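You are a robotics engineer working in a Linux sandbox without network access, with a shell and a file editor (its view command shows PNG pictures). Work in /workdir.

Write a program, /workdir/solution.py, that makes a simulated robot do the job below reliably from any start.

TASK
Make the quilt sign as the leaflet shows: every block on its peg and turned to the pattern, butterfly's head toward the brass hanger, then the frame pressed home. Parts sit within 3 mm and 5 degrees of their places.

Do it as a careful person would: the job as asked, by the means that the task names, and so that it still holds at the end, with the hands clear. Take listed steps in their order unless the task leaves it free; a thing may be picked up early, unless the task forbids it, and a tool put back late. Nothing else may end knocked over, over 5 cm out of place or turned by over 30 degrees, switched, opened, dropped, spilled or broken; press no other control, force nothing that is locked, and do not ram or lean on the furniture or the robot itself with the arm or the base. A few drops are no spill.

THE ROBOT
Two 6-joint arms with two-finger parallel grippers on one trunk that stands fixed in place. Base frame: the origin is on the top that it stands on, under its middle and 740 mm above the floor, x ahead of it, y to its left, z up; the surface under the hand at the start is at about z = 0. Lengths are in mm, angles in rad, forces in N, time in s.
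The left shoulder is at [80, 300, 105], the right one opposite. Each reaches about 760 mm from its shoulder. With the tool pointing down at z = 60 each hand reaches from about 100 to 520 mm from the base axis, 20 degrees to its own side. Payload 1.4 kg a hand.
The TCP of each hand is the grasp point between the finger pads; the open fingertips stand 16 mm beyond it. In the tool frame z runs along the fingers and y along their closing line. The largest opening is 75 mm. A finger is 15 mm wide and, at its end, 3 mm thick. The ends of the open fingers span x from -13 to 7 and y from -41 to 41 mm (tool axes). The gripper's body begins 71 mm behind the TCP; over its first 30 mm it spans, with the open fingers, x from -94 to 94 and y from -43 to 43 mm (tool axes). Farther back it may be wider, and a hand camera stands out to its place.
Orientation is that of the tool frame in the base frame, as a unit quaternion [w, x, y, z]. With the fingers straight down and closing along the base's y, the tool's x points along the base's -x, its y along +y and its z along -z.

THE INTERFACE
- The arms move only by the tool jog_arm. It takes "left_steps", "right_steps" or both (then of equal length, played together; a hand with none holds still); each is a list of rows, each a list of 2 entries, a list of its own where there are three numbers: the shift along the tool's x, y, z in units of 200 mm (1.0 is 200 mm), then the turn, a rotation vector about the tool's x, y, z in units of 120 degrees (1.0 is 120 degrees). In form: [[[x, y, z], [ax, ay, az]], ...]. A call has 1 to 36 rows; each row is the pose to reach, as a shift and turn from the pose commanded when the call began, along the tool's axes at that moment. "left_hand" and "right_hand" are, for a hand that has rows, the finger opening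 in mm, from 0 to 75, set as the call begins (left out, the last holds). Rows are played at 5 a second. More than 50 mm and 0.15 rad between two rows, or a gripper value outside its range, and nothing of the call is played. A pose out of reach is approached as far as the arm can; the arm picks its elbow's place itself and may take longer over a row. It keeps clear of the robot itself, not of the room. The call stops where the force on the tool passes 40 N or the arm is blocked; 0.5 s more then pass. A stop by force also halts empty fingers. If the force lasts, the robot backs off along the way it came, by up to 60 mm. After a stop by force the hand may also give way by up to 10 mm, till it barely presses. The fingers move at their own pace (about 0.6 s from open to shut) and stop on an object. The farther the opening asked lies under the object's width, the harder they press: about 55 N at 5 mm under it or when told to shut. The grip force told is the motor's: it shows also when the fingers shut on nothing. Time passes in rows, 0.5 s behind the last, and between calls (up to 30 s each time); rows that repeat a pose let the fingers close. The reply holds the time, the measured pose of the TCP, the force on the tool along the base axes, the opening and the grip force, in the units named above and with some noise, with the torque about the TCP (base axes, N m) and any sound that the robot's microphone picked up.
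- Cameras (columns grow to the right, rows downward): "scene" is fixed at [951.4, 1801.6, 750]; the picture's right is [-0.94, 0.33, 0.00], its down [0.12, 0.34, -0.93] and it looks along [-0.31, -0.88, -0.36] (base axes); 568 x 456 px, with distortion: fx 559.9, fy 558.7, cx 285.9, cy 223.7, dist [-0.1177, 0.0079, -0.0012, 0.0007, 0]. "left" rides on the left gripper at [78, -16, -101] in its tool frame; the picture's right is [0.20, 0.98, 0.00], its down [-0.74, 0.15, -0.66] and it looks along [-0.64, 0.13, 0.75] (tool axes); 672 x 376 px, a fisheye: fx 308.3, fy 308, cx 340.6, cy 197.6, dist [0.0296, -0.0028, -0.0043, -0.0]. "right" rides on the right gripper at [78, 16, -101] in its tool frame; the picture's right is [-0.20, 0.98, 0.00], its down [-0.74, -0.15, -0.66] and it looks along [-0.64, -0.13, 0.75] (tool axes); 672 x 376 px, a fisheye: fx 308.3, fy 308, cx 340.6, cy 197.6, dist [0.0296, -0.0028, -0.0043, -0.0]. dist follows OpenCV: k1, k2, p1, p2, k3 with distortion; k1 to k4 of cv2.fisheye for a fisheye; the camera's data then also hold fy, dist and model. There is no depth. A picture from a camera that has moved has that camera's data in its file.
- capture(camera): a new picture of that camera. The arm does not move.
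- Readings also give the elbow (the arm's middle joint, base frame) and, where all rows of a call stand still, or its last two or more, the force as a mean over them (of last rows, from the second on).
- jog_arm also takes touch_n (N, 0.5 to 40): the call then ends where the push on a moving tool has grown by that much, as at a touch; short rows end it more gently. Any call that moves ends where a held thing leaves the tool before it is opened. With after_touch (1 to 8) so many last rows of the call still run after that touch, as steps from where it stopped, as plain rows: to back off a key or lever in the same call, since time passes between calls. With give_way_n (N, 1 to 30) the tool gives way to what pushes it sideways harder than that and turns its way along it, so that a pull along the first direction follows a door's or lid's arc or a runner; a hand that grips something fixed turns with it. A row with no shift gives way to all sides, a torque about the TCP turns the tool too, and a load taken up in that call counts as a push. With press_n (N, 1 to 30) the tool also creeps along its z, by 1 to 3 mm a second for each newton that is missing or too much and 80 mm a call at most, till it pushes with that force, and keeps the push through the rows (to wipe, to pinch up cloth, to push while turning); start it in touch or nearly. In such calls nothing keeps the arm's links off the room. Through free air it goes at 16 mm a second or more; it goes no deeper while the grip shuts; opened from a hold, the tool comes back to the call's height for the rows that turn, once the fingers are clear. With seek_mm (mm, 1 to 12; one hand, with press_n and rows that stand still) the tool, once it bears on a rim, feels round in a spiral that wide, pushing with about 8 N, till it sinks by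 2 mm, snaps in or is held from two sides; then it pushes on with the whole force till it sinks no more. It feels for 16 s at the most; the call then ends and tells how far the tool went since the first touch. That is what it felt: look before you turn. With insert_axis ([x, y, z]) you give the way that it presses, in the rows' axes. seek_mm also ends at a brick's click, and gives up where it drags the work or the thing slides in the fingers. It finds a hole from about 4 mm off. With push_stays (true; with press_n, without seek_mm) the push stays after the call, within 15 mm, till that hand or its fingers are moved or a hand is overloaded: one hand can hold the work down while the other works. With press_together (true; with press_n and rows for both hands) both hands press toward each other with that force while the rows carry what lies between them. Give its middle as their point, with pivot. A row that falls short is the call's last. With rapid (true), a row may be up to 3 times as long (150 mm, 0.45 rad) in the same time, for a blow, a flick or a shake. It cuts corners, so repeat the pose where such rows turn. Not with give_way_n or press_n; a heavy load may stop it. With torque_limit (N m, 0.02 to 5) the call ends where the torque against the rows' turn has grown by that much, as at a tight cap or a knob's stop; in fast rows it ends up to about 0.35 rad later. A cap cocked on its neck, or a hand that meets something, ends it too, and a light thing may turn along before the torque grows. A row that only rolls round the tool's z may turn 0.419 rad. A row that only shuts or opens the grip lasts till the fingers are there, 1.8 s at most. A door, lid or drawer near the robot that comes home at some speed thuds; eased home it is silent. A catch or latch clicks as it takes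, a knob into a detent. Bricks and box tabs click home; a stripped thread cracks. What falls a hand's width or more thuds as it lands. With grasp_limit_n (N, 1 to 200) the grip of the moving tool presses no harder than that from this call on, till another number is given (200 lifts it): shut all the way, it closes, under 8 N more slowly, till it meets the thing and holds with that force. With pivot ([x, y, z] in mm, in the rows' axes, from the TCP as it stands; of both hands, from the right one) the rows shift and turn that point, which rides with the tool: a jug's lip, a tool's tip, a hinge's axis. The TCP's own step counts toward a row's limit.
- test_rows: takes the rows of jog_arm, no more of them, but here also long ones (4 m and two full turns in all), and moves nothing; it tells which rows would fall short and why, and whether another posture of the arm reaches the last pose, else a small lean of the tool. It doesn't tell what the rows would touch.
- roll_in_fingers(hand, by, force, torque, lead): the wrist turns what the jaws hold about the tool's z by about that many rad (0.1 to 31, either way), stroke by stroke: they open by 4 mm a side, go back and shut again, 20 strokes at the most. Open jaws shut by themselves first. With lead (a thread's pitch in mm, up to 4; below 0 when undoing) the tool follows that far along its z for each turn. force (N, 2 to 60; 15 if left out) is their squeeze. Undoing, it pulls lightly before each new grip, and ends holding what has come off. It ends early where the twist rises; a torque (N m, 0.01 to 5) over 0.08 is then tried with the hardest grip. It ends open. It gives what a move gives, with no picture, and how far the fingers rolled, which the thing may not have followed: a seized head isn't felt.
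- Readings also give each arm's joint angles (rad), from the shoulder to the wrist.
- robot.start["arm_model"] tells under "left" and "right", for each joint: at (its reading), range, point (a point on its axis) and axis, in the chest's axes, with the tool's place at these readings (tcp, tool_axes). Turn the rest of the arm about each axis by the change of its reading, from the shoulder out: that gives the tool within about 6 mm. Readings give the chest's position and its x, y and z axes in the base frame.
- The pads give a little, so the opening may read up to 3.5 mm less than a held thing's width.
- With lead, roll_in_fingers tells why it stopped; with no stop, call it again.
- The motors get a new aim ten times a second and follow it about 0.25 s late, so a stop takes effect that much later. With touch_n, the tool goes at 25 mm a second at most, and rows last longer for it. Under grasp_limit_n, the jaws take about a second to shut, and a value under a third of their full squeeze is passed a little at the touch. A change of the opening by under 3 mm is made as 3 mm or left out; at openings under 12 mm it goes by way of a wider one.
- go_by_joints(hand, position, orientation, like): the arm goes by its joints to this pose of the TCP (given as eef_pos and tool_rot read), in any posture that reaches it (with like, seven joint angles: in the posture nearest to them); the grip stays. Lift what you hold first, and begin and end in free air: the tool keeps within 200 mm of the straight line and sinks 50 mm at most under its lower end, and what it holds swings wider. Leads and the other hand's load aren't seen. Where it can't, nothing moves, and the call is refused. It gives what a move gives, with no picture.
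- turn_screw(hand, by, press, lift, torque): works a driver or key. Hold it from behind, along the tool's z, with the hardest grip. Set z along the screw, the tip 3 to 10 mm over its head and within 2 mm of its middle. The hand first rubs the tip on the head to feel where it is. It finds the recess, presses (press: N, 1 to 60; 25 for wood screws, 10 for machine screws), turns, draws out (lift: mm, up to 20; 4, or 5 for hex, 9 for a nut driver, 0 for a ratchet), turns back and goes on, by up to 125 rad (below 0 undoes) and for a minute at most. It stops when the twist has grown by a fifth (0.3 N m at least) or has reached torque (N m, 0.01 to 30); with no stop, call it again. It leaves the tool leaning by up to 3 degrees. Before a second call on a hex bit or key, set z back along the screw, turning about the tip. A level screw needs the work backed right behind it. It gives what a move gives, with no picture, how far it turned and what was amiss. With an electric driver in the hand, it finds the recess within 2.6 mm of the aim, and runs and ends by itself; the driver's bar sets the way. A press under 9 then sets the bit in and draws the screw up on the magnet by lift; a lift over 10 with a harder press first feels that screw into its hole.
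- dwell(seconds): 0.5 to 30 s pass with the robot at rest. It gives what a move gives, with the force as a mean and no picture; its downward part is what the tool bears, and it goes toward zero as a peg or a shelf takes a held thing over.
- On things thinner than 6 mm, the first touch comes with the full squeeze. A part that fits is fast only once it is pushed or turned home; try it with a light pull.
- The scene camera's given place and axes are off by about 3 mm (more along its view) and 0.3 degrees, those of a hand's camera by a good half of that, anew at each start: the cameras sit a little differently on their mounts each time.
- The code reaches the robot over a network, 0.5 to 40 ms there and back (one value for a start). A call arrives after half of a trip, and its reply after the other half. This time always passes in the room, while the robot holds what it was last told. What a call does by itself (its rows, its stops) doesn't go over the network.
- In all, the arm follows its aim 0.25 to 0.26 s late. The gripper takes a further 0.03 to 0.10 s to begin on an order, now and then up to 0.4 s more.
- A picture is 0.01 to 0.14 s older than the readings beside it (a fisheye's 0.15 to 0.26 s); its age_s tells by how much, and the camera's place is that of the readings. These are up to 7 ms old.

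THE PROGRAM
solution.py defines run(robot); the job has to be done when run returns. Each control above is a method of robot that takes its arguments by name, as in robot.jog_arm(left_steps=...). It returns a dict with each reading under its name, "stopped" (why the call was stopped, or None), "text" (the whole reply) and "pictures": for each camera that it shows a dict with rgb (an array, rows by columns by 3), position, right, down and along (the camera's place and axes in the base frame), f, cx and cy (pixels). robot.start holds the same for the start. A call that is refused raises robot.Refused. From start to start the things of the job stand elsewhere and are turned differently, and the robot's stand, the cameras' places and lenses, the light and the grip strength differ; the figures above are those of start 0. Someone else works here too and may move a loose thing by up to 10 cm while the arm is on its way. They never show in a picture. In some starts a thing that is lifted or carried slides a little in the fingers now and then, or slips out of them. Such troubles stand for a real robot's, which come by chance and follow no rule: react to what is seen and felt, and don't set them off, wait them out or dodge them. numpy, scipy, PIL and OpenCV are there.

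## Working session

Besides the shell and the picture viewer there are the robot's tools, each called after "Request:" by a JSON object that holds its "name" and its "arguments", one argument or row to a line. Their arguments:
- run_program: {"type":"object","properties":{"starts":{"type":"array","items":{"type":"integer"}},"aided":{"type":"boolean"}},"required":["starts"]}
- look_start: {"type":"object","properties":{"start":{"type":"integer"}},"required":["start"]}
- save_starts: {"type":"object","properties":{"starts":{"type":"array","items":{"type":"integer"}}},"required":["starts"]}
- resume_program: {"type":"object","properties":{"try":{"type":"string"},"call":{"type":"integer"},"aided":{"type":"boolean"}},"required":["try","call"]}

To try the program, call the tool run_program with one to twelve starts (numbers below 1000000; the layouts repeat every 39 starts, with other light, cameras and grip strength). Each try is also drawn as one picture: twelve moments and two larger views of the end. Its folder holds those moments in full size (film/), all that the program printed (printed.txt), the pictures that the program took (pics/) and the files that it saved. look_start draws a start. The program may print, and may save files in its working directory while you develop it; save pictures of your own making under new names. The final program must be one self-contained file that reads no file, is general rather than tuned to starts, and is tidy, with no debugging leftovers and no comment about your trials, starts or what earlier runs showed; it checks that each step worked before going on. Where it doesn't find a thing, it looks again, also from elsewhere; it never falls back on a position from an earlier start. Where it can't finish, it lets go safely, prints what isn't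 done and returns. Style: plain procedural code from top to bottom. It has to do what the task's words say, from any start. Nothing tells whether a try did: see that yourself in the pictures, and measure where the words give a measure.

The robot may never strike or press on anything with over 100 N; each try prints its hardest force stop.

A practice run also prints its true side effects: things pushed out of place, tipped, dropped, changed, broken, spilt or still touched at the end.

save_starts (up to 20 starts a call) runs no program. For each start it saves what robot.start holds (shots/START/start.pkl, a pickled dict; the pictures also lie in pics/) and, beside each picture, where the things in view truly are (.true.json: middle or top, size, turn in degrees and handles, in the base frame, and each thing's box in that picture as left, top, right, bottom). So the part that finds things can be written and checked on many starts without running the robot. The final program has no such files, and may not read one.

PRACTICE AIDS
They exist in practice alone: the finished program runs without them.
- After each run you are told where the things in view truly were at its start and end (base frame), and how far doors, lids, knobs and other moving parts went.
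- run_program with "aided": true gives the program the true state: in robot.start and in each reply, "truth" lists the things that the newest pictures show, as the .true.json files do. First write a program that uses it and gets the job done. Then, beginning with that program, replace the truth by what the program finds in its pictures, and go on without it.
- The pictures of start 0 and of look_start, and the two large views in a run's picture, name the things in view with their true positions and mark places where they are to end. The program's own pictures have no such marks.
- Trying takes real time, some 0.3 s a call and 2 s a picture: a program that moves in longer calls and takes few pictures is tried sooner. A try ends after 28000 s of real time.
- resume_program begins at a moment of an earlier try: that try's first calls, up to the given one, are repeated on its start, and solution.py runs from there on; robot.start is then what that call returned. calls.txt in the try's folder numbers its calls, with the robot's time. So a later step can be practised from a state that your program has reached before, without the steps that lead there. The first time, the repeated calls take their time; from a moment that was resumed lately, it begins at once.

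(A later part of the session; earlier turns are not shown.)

```bash
cd /workdir && cat src/e_plan.py src/f_move.py
```

```text
# ---------------------------------------------------------------- planning

OPENING = {"block": 66.0, "frame": 44.0}
GRIP_DEPTH = {"block": 7.0, "frame": 17.0}
TILTS = np.array([0, 10, 20, 30, 38, 45]) * DEG
TILT_COST = {"table": [0, 0.3, 0.8, 1.5, 4, 9], "block": [0, 3, 8, 16, 50, 100], "frame": [0, 0.5, 1.5, 3, 10, 30]}


def sort_of(kind):
    return "frame" if kind == "frame" else "block"


def hand_points(hand, gap):
    """Points over the outside of the fingers, the gripper, its camera and the wrist, in the tool frame."""
    fingers = [[x, s * (gap / 2 + out), z] for s in (-1, 1) for xs, out, z in
               (((-7, 5), 3, 15), ((-24, 7), 5, -4), ((-50, -20, 7), 12, -33), ((-62, -25, 8), 24, -55)) for x in xs]
    body = [[x, y, -71] for x in (-94, 50, 94) for y in (-43, 0, 43)] + [[x, y, -80] for x in (-55, 5) for y in (-70, 70)]
    camera = [[105, y - 16 * SIDE[hand], -105] for y in (-30, 30)]
    return np.array(fingers + body + camera + [[-90, 0, -170], [-44, -45, -170], [-44, 45, -170]], float)


def crowding(heights, T, points, clearance):
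    """How many of these points, for each pose, lie in or just over something."""
    places = T[..., None, :3, 3] + np.einsum("...ij,nj->...ni", T[..., :3, :3], points)
    return np.clip((at_places(heights, places) + clearance - places[..., 2]) / 10, 0, 1).sum(-1)


def pose_cost(job, hand, T, heights, gap):
    """How awkward it is for the hand to come down to these poses; infinite where it can't."""
    q = joints_for(job, hand, T)
    margin = np.minimum(joint_margin(q), joint_margin(joints_for(job, hand, flat(0, 0, 25) @ T)))
    cost = np.full(margin.shape, np.inf)
    ok = margin > 0.02
    cost[ok] = (3 * np.clip(1 - margin[ok] / 0.12, 0, 1) + 0.2 * abs(q[ok][:, 5]) + 8 * np.clip(-q[ok][:, 1] - 0.25, 0, 1)
                + 3 * crowding(heights, T[ok], hand_points(hand, gap), 4))
    for failed in job["failed"]:
        cost += 3 * ((abs(T - failed)[..., :3, 3].max(-1) < 15) & (abs(T - failed)[..., :3, :3].max((-1, -2)) < 0.12))
    return cost


def grip_choices(kind):
    """Tool poses in the thing's frame, and what each costs for a move on the table and for one onto the board."""
    sort, grips, costs = sort_of(kind), [], []
    for tilt, on_table, on_board in zip(TILTS, TILT_COST["table"], TILT_COST[sort]):
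        if sort == "frame":
            for along in (0, -25, 25, -50, 50):
                for heading in (-QUARTER, QUARTER):
                    grips.append(tool_pose(FRAME_WALL, along, FRAME_TOP - GRIP_DEPTH[sort], heading, tilt))
                    costs.append((on_table + (along / 40) ** 2, on_board + (along / 28) ** 2))
            continue
        grips.append(tool_pose(0, 0, BLOCK_TOP - GRIP_DEPTH[sort], 0, tilt))
        costs.append((on_table, on_board))
        if tilt > 25 * DEG:
            for skew, lean, extra in ((12, 0, 2), (-12, 0, 2), (12, 9, 6), (-12, -9, 6)):
                tips = pose(turn(0, lean * DEG), [0, 0, BLOCK_TOP - GRIP_DEPTH[sort]])
                grips.append(tips @ tool_pose(0, 0, 0, skew * DEG, tilt))
                costs.append((on_table + extra, np.inf))
    quarters = pose(turn(2, np.arange(4) * QUARTER), np.zeros(3))
    return (quarters[:, None] @ np.array(grips)).reshape(-1, 4, 4), np.tile(costs, (4, 1))


def table_spots(job, thing):
    """Poses on bare table where the thing could be set down, and what their narrowness costs."""
    needed, wanted, every = (134, 150, 5) if thing["kind"] == "frame" else (46, 75, 5)
    room, places = free_room(job, thing)[::every, ::every], MAP_PLACES[::every, ::every]
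    reach = np.min([np.linalg.norm(places - foot(hand)[:2], axis=-1) for hand in HANDS], 0)
    ok = (room > needed) & (reach > 180) & (reach < 540) & (places[..., 0] > 90) & (abs(places[..., 1]) < 480)
    yaws = np.arange(0, 90 if thing["kind"] == "frame" else 360, 30) * DEG
    spots = pose(turn(2, yaws), np.c_[places[ok], np.zeros(ok.sum())][:, None]).reshape(-1, 4, 4)
    return spots, np.repeat(2 * np.clip((wanted - room[ok]) / (wanted - needed), 0, 1), len(yaws))


def plan_move(job, things, goals):
    """The best next move that brings one of the things toward one of the goals: straight there, or else
    to a spot on the table where a hand can take it anew. None where there is no way."""
    heights, gap = ground(job), OPENING[sort_of(things[0]["kind"])]
    grips, costs = grip_choices(things[0]["kind"])
    put = np.array([pose_cost(job, hand, flat(0, 0, 10) @ goals[:, None] @ grips, heights, gap) for hand in HANDS]) + costs[:, 1]
    picks = [np.array([pose_cost(job, hand, t["pose"] @ grips, heights, gap) for hand in HANDS]) for t in things]
    best = {"cost": np.inf}
    for thing, pick in zip(things, picks):
        total = pick[:, None] + put + apart(thing["pose"], goals[0]) / 300
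        h, goal, g = np.unravel_index(total.argmin(), total.shape)
        if total.min() < best["cost"]:
            best = {"cost": total.min(), "thing": thing, "hand": HANDS[h], "grip": grips[g], "goal": goals[goal], "direct": True}
    for thing, pick in zip(things, picks):
        detour = 4 + 8 * thing["moves"] + pick.min()
        spots, narrow = table_spots(job, thing) if detour + put.min() < best["cost"] else ([], [])
        if len(spots):
            via = np.full((len(HANDS), len(spots), len(grips)), np.inf)
            for h, hand in enumerate(HANDS):
                useful = (pick[h] + costs[:, 0] < (pick + costs[:, 0]).min() + 6) | (put[h].min(0) < put.min() + 6)
                via[h][:, useful] = pose_cost(job, hand, spots[:, None] @ grips[useful], heights, gap)
            way = sum(np.linalg.norm(spots[:, :2, 3] - T[:2, 3], axis=1) for T in (thing["pose"], goals[0]))
            onward = np.minimum((via + put.min(1)[:, None]).min((0, 2)), 200) + narrow + way / 300
            total = (pick + costs[:, 0])[:, None] + via + onward[:, None] + detour - pick.min()
            h, spot, g = np.unravel_index(total.argmin(), total.shape)
            if total.min() < best["cost"]:
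                best = {"cost": total.min(), "thing": thing, "hand": HANDS[h], "grip": grips[g], "goal": spots[spot], "direct": False}
    return best if np.isfinite(best["cost"]) else None


def raised(job, hand, T, rise, pull=0.0):
    """Joint angles with the tool higher by rise, drawn in toward its foot by pull or as far as its reach demands."""
    inward = foot(hand)[:2] - T[:2, 3]
    radius = np.linalg.norm(inward)
    pulls = np.minimum(pull + np.arange(0, 300, 5), max(radius - 190, 0))
    rises = np.r_[np.arange(rise, 0, -10), 0]
    shifts = np.array([[*(inward * p / radius), r] for r in rises for p in pulls])
    q = joints_for(job, hand, pose(np.eye(3), shifts) @ T)
    ok = joint_margin(q) > 0.01
    return q[ok.argmax()] if ok.any() else np.nan_to_num(q[joint_margin(q).argmax()])


def level_way(hand, a, b):
    """Joint angles from a to b along which the tool's height changes evenly."""
    q = np.linspace(a, b, 13)
    T = forward(hand, q)
    T[:, 2, 3] = np.linspace(T[0, 2, 3], T[-1, 2, 3], len(T))
    level = backward(hand, T)
    return np.where((joint_margin(level) > 0)[:, None], level, q)


def plan_way(job, hand, goal):
    """The way of joint angles to the goal that keeps best clear of things, and low while something is held."""
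    start, heights, points = job["command"][hand], ground(job), hand_points(hand, gap_now(job, hand))
    if job["held"]:
        boxes = thing_boxes(job["held"]["kind"], inverse(job["held"]["grip"]))
        points = np.vstack([points] + [corners(T, half, 4)[::2] for T, half in boxes])
    ends = [true_tool(hand, q, job["calibration"]) for q in (start, goal)]
    best = (np.inf, None)
    for level in (0, 70, 100, 140):
        for pull in (0, 70, 160, 300):
            tops = [raised(job, hand, T, max(level - apply(T, TIP)[2], 0), pull) for T in ends]
            stations = [start] + tops + [goal]
            way = np.vstack([level_way(hand, a, b) for a, b in zip(stations, stations[1:])])
            T = true_tool(hand, in_rows(hand, way, 15, 0.08), job["calibration"])
            cost = 5 * crowding(heights, T, points, 12).sum() + len(T) * (0.1 + (0.003 if job["held"] else 0) * T[:, 2, 3].mean())
            best = min(best, (cost, way), key=lambda option: option[0])
    note("  way cost", round(best[0], 1))  #D
    return best[1]

# ---------------------------------------------------------------- moving a hand

def go_to_joints(job, hand, q):
    """Goes to these joint angles in a way that also fixes what the arm is commanded to."""
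    T = forward(hand, q)
    x, y, z, w = Rotation.from_matrix(T[:3, :3]).as_quat()
    try:
        job["reading"] = job["robot"].go_by_joints(hand=hand, position=T[:3, 3].tolist(), orientation=[w, x, y, z],
                                                   like=np.insert(q, 2, 0).tolist())
        job["command"][hand] = joints_now(job, hand) if job["reading"]["stopped"] else q
    except job["robot"].Refused:
        job["command"][hand] = joints_now(job, hand)


def travel(job, hand, goal, gap=None):
    """Takes the hand through free air to these joint angles. Tells whether it got there."""
    way = plan_way(job, hand, goal)
    rows = in_rows(hand, way, 22, 0.1) if job["held"] else in_rows(hand, way, 38, 0.135)
    job["bias"] = np.zeros(6)
    stopped = follow(job, hand, np.vstack([rows, [goal] * 2]), gap)
    if not stopped and abs(joints_now(job, hand) - goal).max() > 0.045:
        go_to_joints(job, hand, goal)
    report(job, hand, "travel", true_tool(hand, goal, job["calibration"]))  #D
    return not stopped


def park(job, hand):
    """Draws the hand in and turns it outward, out of the other one's way."""
    azimuths = SIDE[hand] * np.array([45, 30, 60, 15]) * DEG
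    T = tool_pose(*(foot(hand)[:2, None] + 200 * np.array([np.cos(azimuths), np.sin(azimuths)])), 140, azimuths)
    choice = crowding(ground(job), T, hand_points(hand, 75), 15).argmin()
    travel(job, hand, raised(job, hand, T[choice], 0), 75)


def use_hand(job, hand):
    if job["working"] not in (None, hand):
        park(job, job["working"])
    job["working"] = hand


def move(job, hand, T, mm=12, shake=False, gap=None):
    """A short straight move to this pose, with the joints' friction led ahead of or shaken out."""
    start, goal = job["command"][hand], joints_for(job, hand, T) + job["bias"]
    if not np.isfinite(goal).all():
        return False
    lead = JOINT_LAG * np.clip((goal - joints_now(job, hand)) / 0.02, -1, 1)
    rows = in_rows(hand, level_way(hand, start, goal), mm, 0.1) + lead
    stopped = follow(job, hand, np.vstack([rows, goal + DITHER if shake else [goal + lead, goal]]), gap)
    report(job, hand, "move", T)  #D
    return not stopped


def settle(job, hand, T, within=0.8, mm=12):
    """Brings the hand to this pose in free air, and learns by how much the joints sag there."""
    for _ in range(3):
        if not move(job, hand, T, mm, shake=True):
            return False
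        miss = joints_now(job, hand) - joints_for(job, hand, T)
        job["bias"] = np.clip(job["bias"] - 0.7 * miss, -0.03, 0.03)
        if np.linalg.norm(apply(tool_now(job, hand), TIP) - apply(T, TIP)) < within:
            break
    return True


def set_fingers(job, hand, gap):
    follow(job, hand, [job["command"][hand]] * 4, gap)
    report(job, hand, "fingers", tool_now(job, hand))  #D


def rise(job, hand, by, gap=None):
    """Lifts the hand straight up from where it is."""
    T = tool_now(job, hand)
    stations = [job["command"][hand]] + [raised(job, hand, T, height) + job["bias"] for height in (min(by, 25), by)]
    stopped = follow(job, hand, np.vstack([in_rows(hand, stations, 10, 0.1), stations[-1:] * 2]), gap)
    report(job, hand, "rise", flat(0, 0, by) @ T)  #D
    return not stopped


def look_out(job, hand, azimuth, radius, height):
    """Turns the hand's camera to a part of the table. Tells whether the hand got there."""
    azimuth = SIDE[hand] * azimuth * DEG
    T = tool_pose(foot(hand)[0] + radius * np.cos(azimuth), foot(hand)[1] + radius * np.sin(azimuth), height, azimuth)
    if radius > 250 and crowding(ground(job), T, hand_points(hand, 75), 15) > 0:
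        return False
    use_hand(job, hand)
    return travel(job, hand, raised(job, hand, T, 0), 75)


def survey(job):
    """Sweeps both cameras over the table, and only then reads the views, with the arms calibrated by all of them."""
    views = []
    for hand in HANDS:
        for azimuth in (30, -5, -40, -75):
            look_out(job, hand, azimuth, 210, 155)
            views.append(take_view(job, hand))
    for view in views:
        note_things(job, view)


def search(job, found):
    """Looks from one place after another until found() holds."""
    for radius, height, azimuths in ((210, 155, (-58, -22, 12)), (340, 110, (-65, -40, -15, 10, 35)),
                                     (190, 150, (-105, -80, -45, -10, 25, 60))):
        for hand in sorted(HANDS, key=lambda h: h != job["working"]):
            for azimuth in azimuths:
                if found():
                    return True
                if look_out(job, hand, azimuth, radius, height):
                    look(job, hand)
    return found()
```

```bash
cd /workdir && cat src/g_work.py src/z_run.py dev/logwrap.py dev/debug.py dev/lib.py dev/util.py mont.py dev/lay.py
```

```text
# ---------------------------------------------------------------- taking and setting down

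HELD_GAP = {"block": (42, 52), "frame": (14, 25)}


def still_held(job):
    """Whether the fingers still have their thing. If not, it is no longer counted as held."""
    if job["held"]:
        low, high = HELD_GAP[sort_of(job["held"]["kind"])]
        if not low < gap_now(job, job["held"]["hand"]) < high:
            note("LOST", job["held"]["kind"])  #D
            job["held"] = None
    return job["held"] is not None


def stayed(thing, planned):
    return thing["seen"] and apart(thing["pose"], planned) < 25 and abs(yaw_of(inverse(planned) @ thing["pose"])) < 10 * DEG


def pick_up(job, plan):
    """Takes the thing with the planned grip and lifts it. Tells whether it is in the hand."""
    thing, hand, grip = plan["thing"], plan["hand"], plan["grip"]
    sort, planned = sort_of(thing["kind"]), thing["pose"]
    if sort == "block" and not plan["direct"]:
        grip = flat(0, 0, -5) @ grip
    use_hand(job, hand)
    travel(job, hand, raised(job, hand, planned @ grip, 58), OPENING[sort])
    look(job, hand)
    if not thing["seen"]:
        job["failed"].append(planned @ grip)
        forget(job, thing)
    if not stayed(thing, planned):
        return False
    planned, target = thing["pose"], thing["pose"] @ grip
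    settle(job, hand, flat(0, 0, GRIP_DEPTH[sort] + 14) @ target, 1.5)
    ready = False
    for _ in range(3):
        if not settle(job, hand, target, 1.2):
            break
        look(job, hand)
        if not stayed(thing, planned) or apart(thing["pose"], planned) > 7:
            break
        target = levelled(thing["measured"], thing["measured"][2, 3]) @ grip
        miss = apply(tool_now(job, hand), TIP) - apply(target, TIP)
        note("  pregrasp", miss, thing["measured"][:3, 3])  #D
        ready = np.hypot(*miss[:2]) < 4 and abs(miss[2]) < 2.5
        if np.hypot(*miss[:2]) < 2.5 and abs(miss[2]) < 1.2:
            break
    if ready and thing["seen"]:
        job["held"] = {"kind": thing["kind"], "hand": hand, "grip": grip, "moves": thing["moves"]}
        forget(job, thing)
        set_fingers(job, hand, 0)
        if still_held(job) and rise(job, hand, 28) and still_held(job):
            look(job, hand)
            if job["held"]["seen"]:
                return True
            move(job, hand, target)
    job["failed"].append(planned @ grip)
    let_go(job, hand, OPENING[sort])
    return False


def let_go(job, hand, gap):
    """Opens the fingers, lifts the hand clear and looks at what it left."""
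    set_fingers(job, hand, gap)
    job["held"] = None
    rise(job, hand, 60)
    return look(job, hand)


def free_spot(job, wanted):
    """The pose nearest to the wanted one at which the held thing can be set down as it is held, or None."""
    held = job["held"]
    spots, narrow = table_spots(job, held)
    if not len(spots):
        return None
    cost = pose_cost(job, held["hand"], spots @ held["grip"], ground(job), OPENING[sort_of(held["kind"])]) + narrow
    cost += np.linalg.norm(spots[:, :2, 3] - wanted[:2, 3], axis=1) / 40 + abs(spots - wanted)[:, :2, :2].max((1, 2))
    return spots[cost.argmin()] if np.isfinite(cost.min()) else None


def set_down(job, spot):
    """Sets the held thing down on the table at or near this pose."""
    held = job["held"]
    hand, gap = held["hand"], OPENING[sort_of(held["kind"])]
    for _ in range(3):
        chosen = free_spot(job, spot)
        spot = spot if chosen is None else chosen
        travel(job, hand, raised(job, hand, spot @ held["grip"], 30))
        if not still_held(job):
            return let_go(job, hand, gap)
        look(job, hand)
        chosen = free_spot(job, spot)
        if chosen is None or apart(chosen, spot) < 30:
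            break
    settle(job, hand, flat(0, 0, 9) @ spot @ held["grip"], 2.0)
    move(job, hand, flat(0, 0, -2) @ spot @ held["grip"], 4, shake=True)
    job["loose"].append({"kind": held["kind"], "pose": spot, "range": np.inf, "moves": held["moves"] + 1})
    return let_go(job, hand, gap)


# ---------------------------------------------------------------- the blocks

def board_seen(job, view):
    """The board's pose as this view shows it, else as it is known."""
    return board_pose(job["calibration"]) if view["board"] is None else camera_of(job, view) @ view["board"]


def held_against(job, view, T):
    """The held thing's pose as seen from the place T on the board, as a shift and a turn."""
    return to_step(inverse(board_seen(job, view) @ T) @ camera_of(job, view) @ held_pose(job))


def tip_depth(grip, top):
    """How far under the held thing's top the fingertips reach."""
    return top - apply(grip, TIP + [[x, y, 0] for x in (-4, 4) for y in (-10, 10)])[:, 2].min() - 1.3


def put_on_peg(job, slot):
    """Lowers the held block onto its peg and lets it drop home. Tells whether the block was let go there."""
    held, seat = job["held"], slot_pose(slot)
    hand = held["hand"]
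    beside = [np.subtract(other, slot) for other in job["placed"] if abs(np.subtract(other, slot)).sum() == 1]
    shy = flat(*(-1.2 * np.sum(beside + [(0, 0)], 0)), 0)
    B = board_pose(job["calibration"])
    travel(job, hand, raised(job, hand, B @ seat @ held["grip"], 38))
    for _ in range(5):
        if not still_held(job) or not settle(job, hand, B @ flat(0, 0, 27) @ shy @ seat @ held["grip"], 1.0):
            return False
        view = look(job, hand)
        B, miss = board_seen(job, view), held_against(job, view, shy @ seat)
        note("  above", slot, miss[:3], np.degrees(miss[3:]))  #D
        if not held["seen"] or joint_margin(joints_for(job, hand, B @ seat @ held["grip"])) < 0:
            return False
        if np.hypot(*miss[:2]) > 2.5 or np.linalg.norm(miss[3:]) > 2.5 * DEG:
            continue
        settle(job, hand, B @ flat(0, 0, 24) @ shy @ seat @ held["grip"], 0.8)
        closing = np.round((seat @ held["grip"])[:2, 1])
        over_neighbour = any(abs(closing @ way) > 0.5 for way in beside)
        lowest = tip_depth(held["grip"], BLOCK_TOP) if over_neighbour else 1.0
        for push in (0, 5):
            move(job, hand, B @ flat(0, 0, min(lowest, 6) - push) @ seat @ held["grip"], 4, shake=True)
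            if not still_held(job):
                return True
            view = look(job, hand)
            miss = held_against(job, view, seat)
            note("  lowered", slot, lowest, miss[:3], np.degrees(miss[3:]))  #D
            if miss[2] < PEG_TOP - FIELD_TOP - 2.8 and np.hypot(*miss[:2]) < 3:
                return True
    return False


def check_block(job, view, slot):
    """How far the block on this peg stands proud at its highest corner, or None where it isn't seen there."""
    seat = inverse(camera_of(job, view)) @ board_seen(job, view) @ slot_pose(slot)
    others = [box(seat @ inverse(slot_pose(slot)) @ T, BLOCK_HALF - 2, BLOCK_TOP - 1.5)
              for other, T in job["placed"].items() if other != slot]
    fits = [fit_thing(view, PATTERN[slot][0], seat @ flat(0, 0, z), spread(0.3, 3, 2, 1.5), (2.5, 1.2, 0.7), others)
            for z in (0, 6)]
    fit = max(fits, key=lambda f: f["share"])
    note("  check", slot, [(round(f["share"], 2), f["count"], round(f["face"], 2), mmdeg(inverse(seat) @ f["pose"])) for f in fits])  #D
    if fit["share"] < 0.6 or fit["face"] < (0.2 if fit["kind"] == "butterfly" else 0.6):
        return None
    T = inverse(seat) @ fit["pose"]
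    return T[2, 3] + BLOCK_HALF * lean_of(T) / 2


def press_block(job, hand, slot):
    """Pushes a block that has stuck on its peg home with the shut fingertips."""
    T = tool_now(job, hand)
    tips = (board_pose(job["calibration"]) @ slot_pose(slot))[:2, 3]
    shift = lambda z: flat(*(np.r_[tips, z] - apply(T, TIP))) @ T
    move(job, hand, shift(SIGN_TOP + 25), gap=0)
    move(job, hand, shift(SIGN_TOP - 10), 5, shake=True)
    rise(job, hand, 25)
    return let_go(job, hand, OPENING["block"])


def place_block(job, slot):
    """Fetches a block of the slot's kind and seats it there. Tells whether it sits."""
    kind = PATTERN[slot][0]
    of_kind = lambda: [t for t in job["loose"] if t["kind"] == kind]
    for _ in range(12):
        if not search(job, of_kind):
            return False
        plan = plan_move(job, of_kind(), (board_pose(job["calibration"]) @ slot_pose(slot))[None])
        if plan is None:
            return False
        note("PLAN", slot, kind, plan["hand"], plan["direct"], round(plan["cost"], 1), plan["thing"]["pose"][:2, 3], plan["goal"][:2, 3], np.degrees(np.arccos(-plan["grip"][2, 2])))  #D
        hand = plan["hand"]
        if not pick_up(job, plan):
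            continue
        if not plan["direct"]:
            set_down(job, plan["goal"])
            continue
        on_peg = put_on_peg(job, slot)
        if not on_peg and still_held(job):
            rise(job, hand, 30)
            set_down(job, plan["thing"]["pose"])
            continue
        job["placed"][slot] = slot_pose(slot)
        proud = check_block(job, let_go(job, hand, 57), slot)
        for _ in range(2):
            if proud is not None and proud > 2:
                proud = check_block(job, press_block(job, hand, slot), slot)
        if proud is not None and proud < 3:
            return True
        del job["placed"][slot]
    return False

# ---------------------------------------------------------------- the job

def begin(robot):
    """The program's knowledge at the start: the cameras' tints and places on the hands, and nothing of the table."""
    job = {"robot": robot, "reading": robot.start, "command": {}, "tint": {}, "mount": {}, "bias": np.zeros(6),
           "calibration": np.zeros(25), "doubt": np.diag(np.r_[ARM_DOUBT, ARM_DOUBT, 100, 100, 1] ** 2),
           "heights": np.full(MAP_SHAPE, UNSEEN), "loose": [], "placed": {}, "failed": [],
           "board_found": False, "frame_on": False, "held": None, "working": None}
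    for hand in HANDS:
        picture, gap = robot.start["pictures"][hand], gap_now(job, hand)
        job["tint"][hand] = table_tint(picture["rgb"])
        view = make_view(picture, hand, gap, nominal_mount(hand), job["tint"][hand])
        job["mount"][hand] = measure_mount(view, hand, gap)[0]
    for hand in HANDS:
        azimuth = SIDE[hand] * 30 * DEG
        T = tool_pose(foot(hand)[0] + 210 * np.cos(azimuth), foot(hand)[1] + 210 * np.sin(azimuth), 155, azimuth)
        go_to_joints(job, hand, raised(job, hand, T, 0))
    return job


def run(robot):
    robot = _Log(robot)  #D
    _ROBOT.append(robot)  #D
    job = begin(robot)
    survey(job)
    dump(job, "survey")  #D
    if not search(job, lambda: job["board_found"]):
        print("Not done: the board and its hanger were not found.")
        return
    for slot in PATTERN:
        if not place_block(job, slot):
            print("Not done:", slot)
            return
    dump(job, "blocks")  #D
    park(job, job["working"])

import pickle as _pk, time as _tm
class _Log:
    def __init__(self, robot):
        self._r = robot; self.start = robot.start; self.Refused = robot.Refused; self._n = 0
        self._f = open('log.pkl', 'wb'); self._put('start', {}, robot.start)
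    def _put(self, name, kw, r):
        _pk.dump((self._n, name, kw, r), self._f); self._f.flush(); self._n += 1
    def note(self, name, data):
        _pk.dump((self._n - 1, 'note:' + name, {}, data), self._f); self._f.flush()
    def __getattr__(self, name):
        fn = getattr(self._r, name)
        def call(**kw):
            r = fn(**kw); self._put(name, kw, r); return r
        return call

np.set_printoptions(precision=1,suppress=True,linewidth=250)
_ROBOT=[]
_F=open('notes.txt','w')
def note(*a):
    import re
    print(_ROBOT[0]._n-1 if _ROBOT else '',re.sub(r'np\.float\d+|array|(?<=[ \[]) +','',' '.join(str(x) for x in a)),file=_F,flush=True)
def mmdeg(T):
    e=to_step(T); return np.r_[e[:3],np.degrees(e[3:])]
def report(job,h,tag,T):
    r=job['reading']; N=tool_now(job,h)
    note(tag,h[0],'t',r['clock'],'tip',apply(N,TIP),'err',apply(N,TIP)-apply(T,TIP),round(np.degrees(np.linalg.norm(to_step(inverse(T)@N)[3:])),1),'F',r[h+'_ft_force'],'gap',r[h+'_finger_gap'],('STOP '+r['stopped']) if r['stopped'] else '',[l for l in r['text'].split('\n') if 'sound' in l or 'heard' in l] or '')
def dump(job,name):
    _pk.dump({k:v for k,v in job.items() if k!='robot'},open(name+'.pkl','wb'))
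    note('DUMP',name,[(t['kind'],t['pose'][:2,3]) for t in job['loose']])
import glob,sys
from util import *
for _f in sorted(glob.glob('/workdir/src/*.py')): exec(compile(open(_f).read(),_f,'exec'))
def campose(pic):
    return pose(Rotation.from_matrix(np.array([pic['right'],pic['down'],pic['along']]).T).as_matrix(),pic['position'])
def draw(view,items,k=2,mask=True):
    im=cv2.resize(view['image'].astype(np.uint8)[...,::-1],None,fx=k,fy=k,interpolation=cv2.INTER_CUBIC)
    if mask:
        c,_=cv2.findContours(cv2.resize(view['clear'].astype(np.uint8),None,fx=k,fy=k,interpolation=0),cv2.RETR_LIST,cv2.CHAIN_APPROX_NONE); cv2.drawContours(im,c,-1,(255,128,0),1)
    for it in items:
        T,model=it[:2]; e=model(inverse(T)[:3,3])
        if len(it)>2: e=unhidden(e,inverse(T)[:3,3],[(inverse(T)@B,h) for B,h in it[2]])
        if not len(e): continue
        ins,found,px,n=find_edges(view,moved_edges(T,e),0.6,mask)
        pr=project(view,apply(T,e[:,:3])); ok=found&(np.linalg.norm(pr-px,axis=1)<0.9)
        for p,a,b in zip(pr,ins,ok):
            if a: cv2.circle(im,(int((p[0]+.5)*k),int((p[1]+.5)*k)),1,(0,255,0) if b else (255,0,255),-1)
    return im
import pickle,numpy as np,cv2,sys
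sys.path.insert(0,'/workdir')
from mont import mont
from scipy.spatial.transform import Rotation as Rot
np.set_printoptions(precision=2,suppress=True,linewidth=200)
def load(run):
    import glob
    d=glob.glob(f'/workdir/runs/{run:03d}_*')[0] if isinstance(run,int) else run
    out=[]
    with open(d+'/log.pkl','rb') as f:
        while True:
            try: out.append(pickle.load(f))
            except (EOFError,pickle.UnpicklingError): break
    return out
def shot(s): return pickle.load(open(f'/workdir/shots/{s}/start.pkl','rb'))
def pics(d,ns):
    L={n:r for n,name,kw,r in load(d) if name=='capture'}
    return [list(L[n]['pictures'].values())[0]['rgb'][...,::-1] for n in ns]
import cv2,numpy as np,sys,os
def mont(ims,cols,out,scale=1,labels=None):
    ims=[cv2.resize(i,None,fx=scale,fy=scale,interpolation=cv2.INTER_CUBIC if scale>1 else cv2.INTER_AREA) if scale!=1 else i.copy() for i in ims]
    H=max(i.shape[0] for i in ims); W=max(i.shape[1] for i in ims)
    rows=(len(ims)+cols-1)//cols
    o=np.zeros((rows*H,cols*W,3),np.uint8)
    for k,i in enumerate(ims):
        if labels: cv2.putText(i,str(labels[k]),(5,20),0,0.6,(255,255,0),2)
        o[k//cols*H:k//cols*H+i.shape[0],k%cols*W:k%cols*W+i.shape[1]]=i
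    cv2.imwrite(out,o)
if __name__=='__main__':
    cols=int(sys.argv[1]); sc=float(sys.argv[2]); fs=sys.argv[3:]
    mont([cv2.imread(f) for f in fs],cols,'v/a.png',sc,[os.path.basename(f) for f in fs])
from lib import *
import json
def layout(s):
    d={}
    for c in ('scene','left','right'):
        for t in json.load(open(f'/workdir/shots/{s}/pics/000_{c}.true.json'))['things']: d[(t['name'],tuple(t['centre']))]=t
    return list(d.values())
if __name__=='__main__':
    L=load('/workdir/runs/005_start0'); ns=[n for n,name,kw,r in L if name=='capture' and 'right' in r['pictures']]
    mont(pics('/workdir/runs/005_start0',ns[:4]),2,'/workdir/v/a.png',1.3,ns)
    ims=[]
    for s in range(39):
        im=np.full((340,260,3),255,np.uint8); px=lambda p:np.stack([(p[...,0]+150)/4.5,(750-p[...,1])/4.5],-1).round().astype(np.int32)
        for t in layout(s):
            n=t['name']; a,b=np.array(t['size'][:2])/2
            P=apply(flat(*t['centre'],t['yaw']*DEG),[[a,b,0],[-a,b,0],[-a,-b,0],[a,-b,0]])
            col=(0,0,255) if 'red q' in n else (255,0,0) if 'blue q' in n else (0,160,0) if 'green q' in n else (0,200,230) if 'butterfly b' in n else (30,60,110) if 'frame' in n else (120,180,220) if 'board' in n else (130,130,130)
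            cv2.fillPoly(im,[px(P)],col)
        for y in (300,-300): cv2.circle(im,tuple(px(np.array([60,y])).tolist()),int(465/4.5),(0,0,0),1); cv2.circle(im,tuple(px(np.array([60,y])).tolist()),8,(0,0,0),-1)
        cv2.circle(im,tuple(px(np.array([0,0])).tolist()),8,(90,0,0),-1); cv2.putText(im,str(s),(3,20),0,0.7,(0,0,0),2); im[:,-1]=0; im[-1]=0
        ims.append(im)
    mont(ims,8,'/workdir/v/b.png')
```

Request:
{"name": "run_program", "arguments": {
  "starts": [0],
  "aided": true
}}

```text
start 0: the program ran to its end; ended at 543 s after 240 calls; force stops 0; side effects: none; picture: runs/008_start0/film.png
truly, at the start (base frame, mm): blue quilt block middle [269.0, 356.0, 10.0], turned -164.0 degrees; red quilt block middle [396.0, 350.0, 10.0], turned 106.0 degrees; green quilt block middle [601.0, 285.0, 10.0], turned -148.0 degrees; red quilt block middle [85.0, 94.0, 10.0], turned -2.0 degrees; butterfly block middle [455.0, 459.0, 10.0], turned 55.0 degrees; red quilt block middle [364.0, -226.0, 10.0], turned 65.0 degrees; green quilt block middle [174.0, -35.0, 10.0], turned -100.0 degrees; red quilt block middle [475.0, 305.0, 10.0], turned -60.0 degrees; blue quilt block middle [430.0, 192.0, 10.0], turned 26.0 degrees; quilt sign frame middle [472.0, -86.0, 17.0], turned -142.0 degrees; red enamel paint can middle [304.0, -346.0, 37.0], turned -136.0 degrees; quilt sign board middle [298.0, 127.0, 14.0], turned -135.0 degrees; blue enamel paint can middle [223.0, -400.0, 37.0], turned -148.0 degrees; green enamel paint can middle [173.0, -484.0, 37.0], turned -119.0 degrees; daisy spinner leaflet middle [743.0, -319.0, 133.0], turned 45.0 degrees; quilt sign leaflet middle [792.0, 160.0, 133.0], turned -140.0 degrees
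truly, at the end (base frame, mm): blue quilt block middle [269.0, 356.0, 10.0], turned -164.0 degrees; red quilt block middle [321.0, 104.0, 27.0], turned 45.0 degrees; green quilt block middle [601.0, 285.0, 10.0], turned -148.0 degrees; red quilt block middle [85.0, 94.0, 10.0], turned -2.0 degrees; butterfly block middle [451.0, 456.0, 10.0], turned 54.0 degrees; red quilt block middle [364.0, -226.0, 10.0], turned 65.0 degrees; green quilt block middle [286.0, 69.0, 27.0], turned -135.0 degrees; red quilt block middle [321.0, 173.0, 27.0], turned 135.0 degrees; blue quilt block middle [355.0, 138.0, 27.0], turned -44.0 degrees; quilt sign frame middle [472.0, -86.0, 17.0], turned -142.0 degrees; blue enamel paint can middle [223.0, -400.0, 37.0], turned -148.0 degrees; red enamel paint can middle [304.0, -346.0, 37.0], turned -136.0 degrees; green enamel paint can middle [173.0, -484.0, 37.0], turned -119.0 degrees; clay pot middle [297.0, -693.0, 55.0], turned 45.0 degrees; quilt sign board middle [298.0, 127.0, 14.0], turned -135.0 degrees; quilt sign leaflet middle [792.0, 160.0, 133.0], turned -140.0 degrees
Not done: (0, 0)
```

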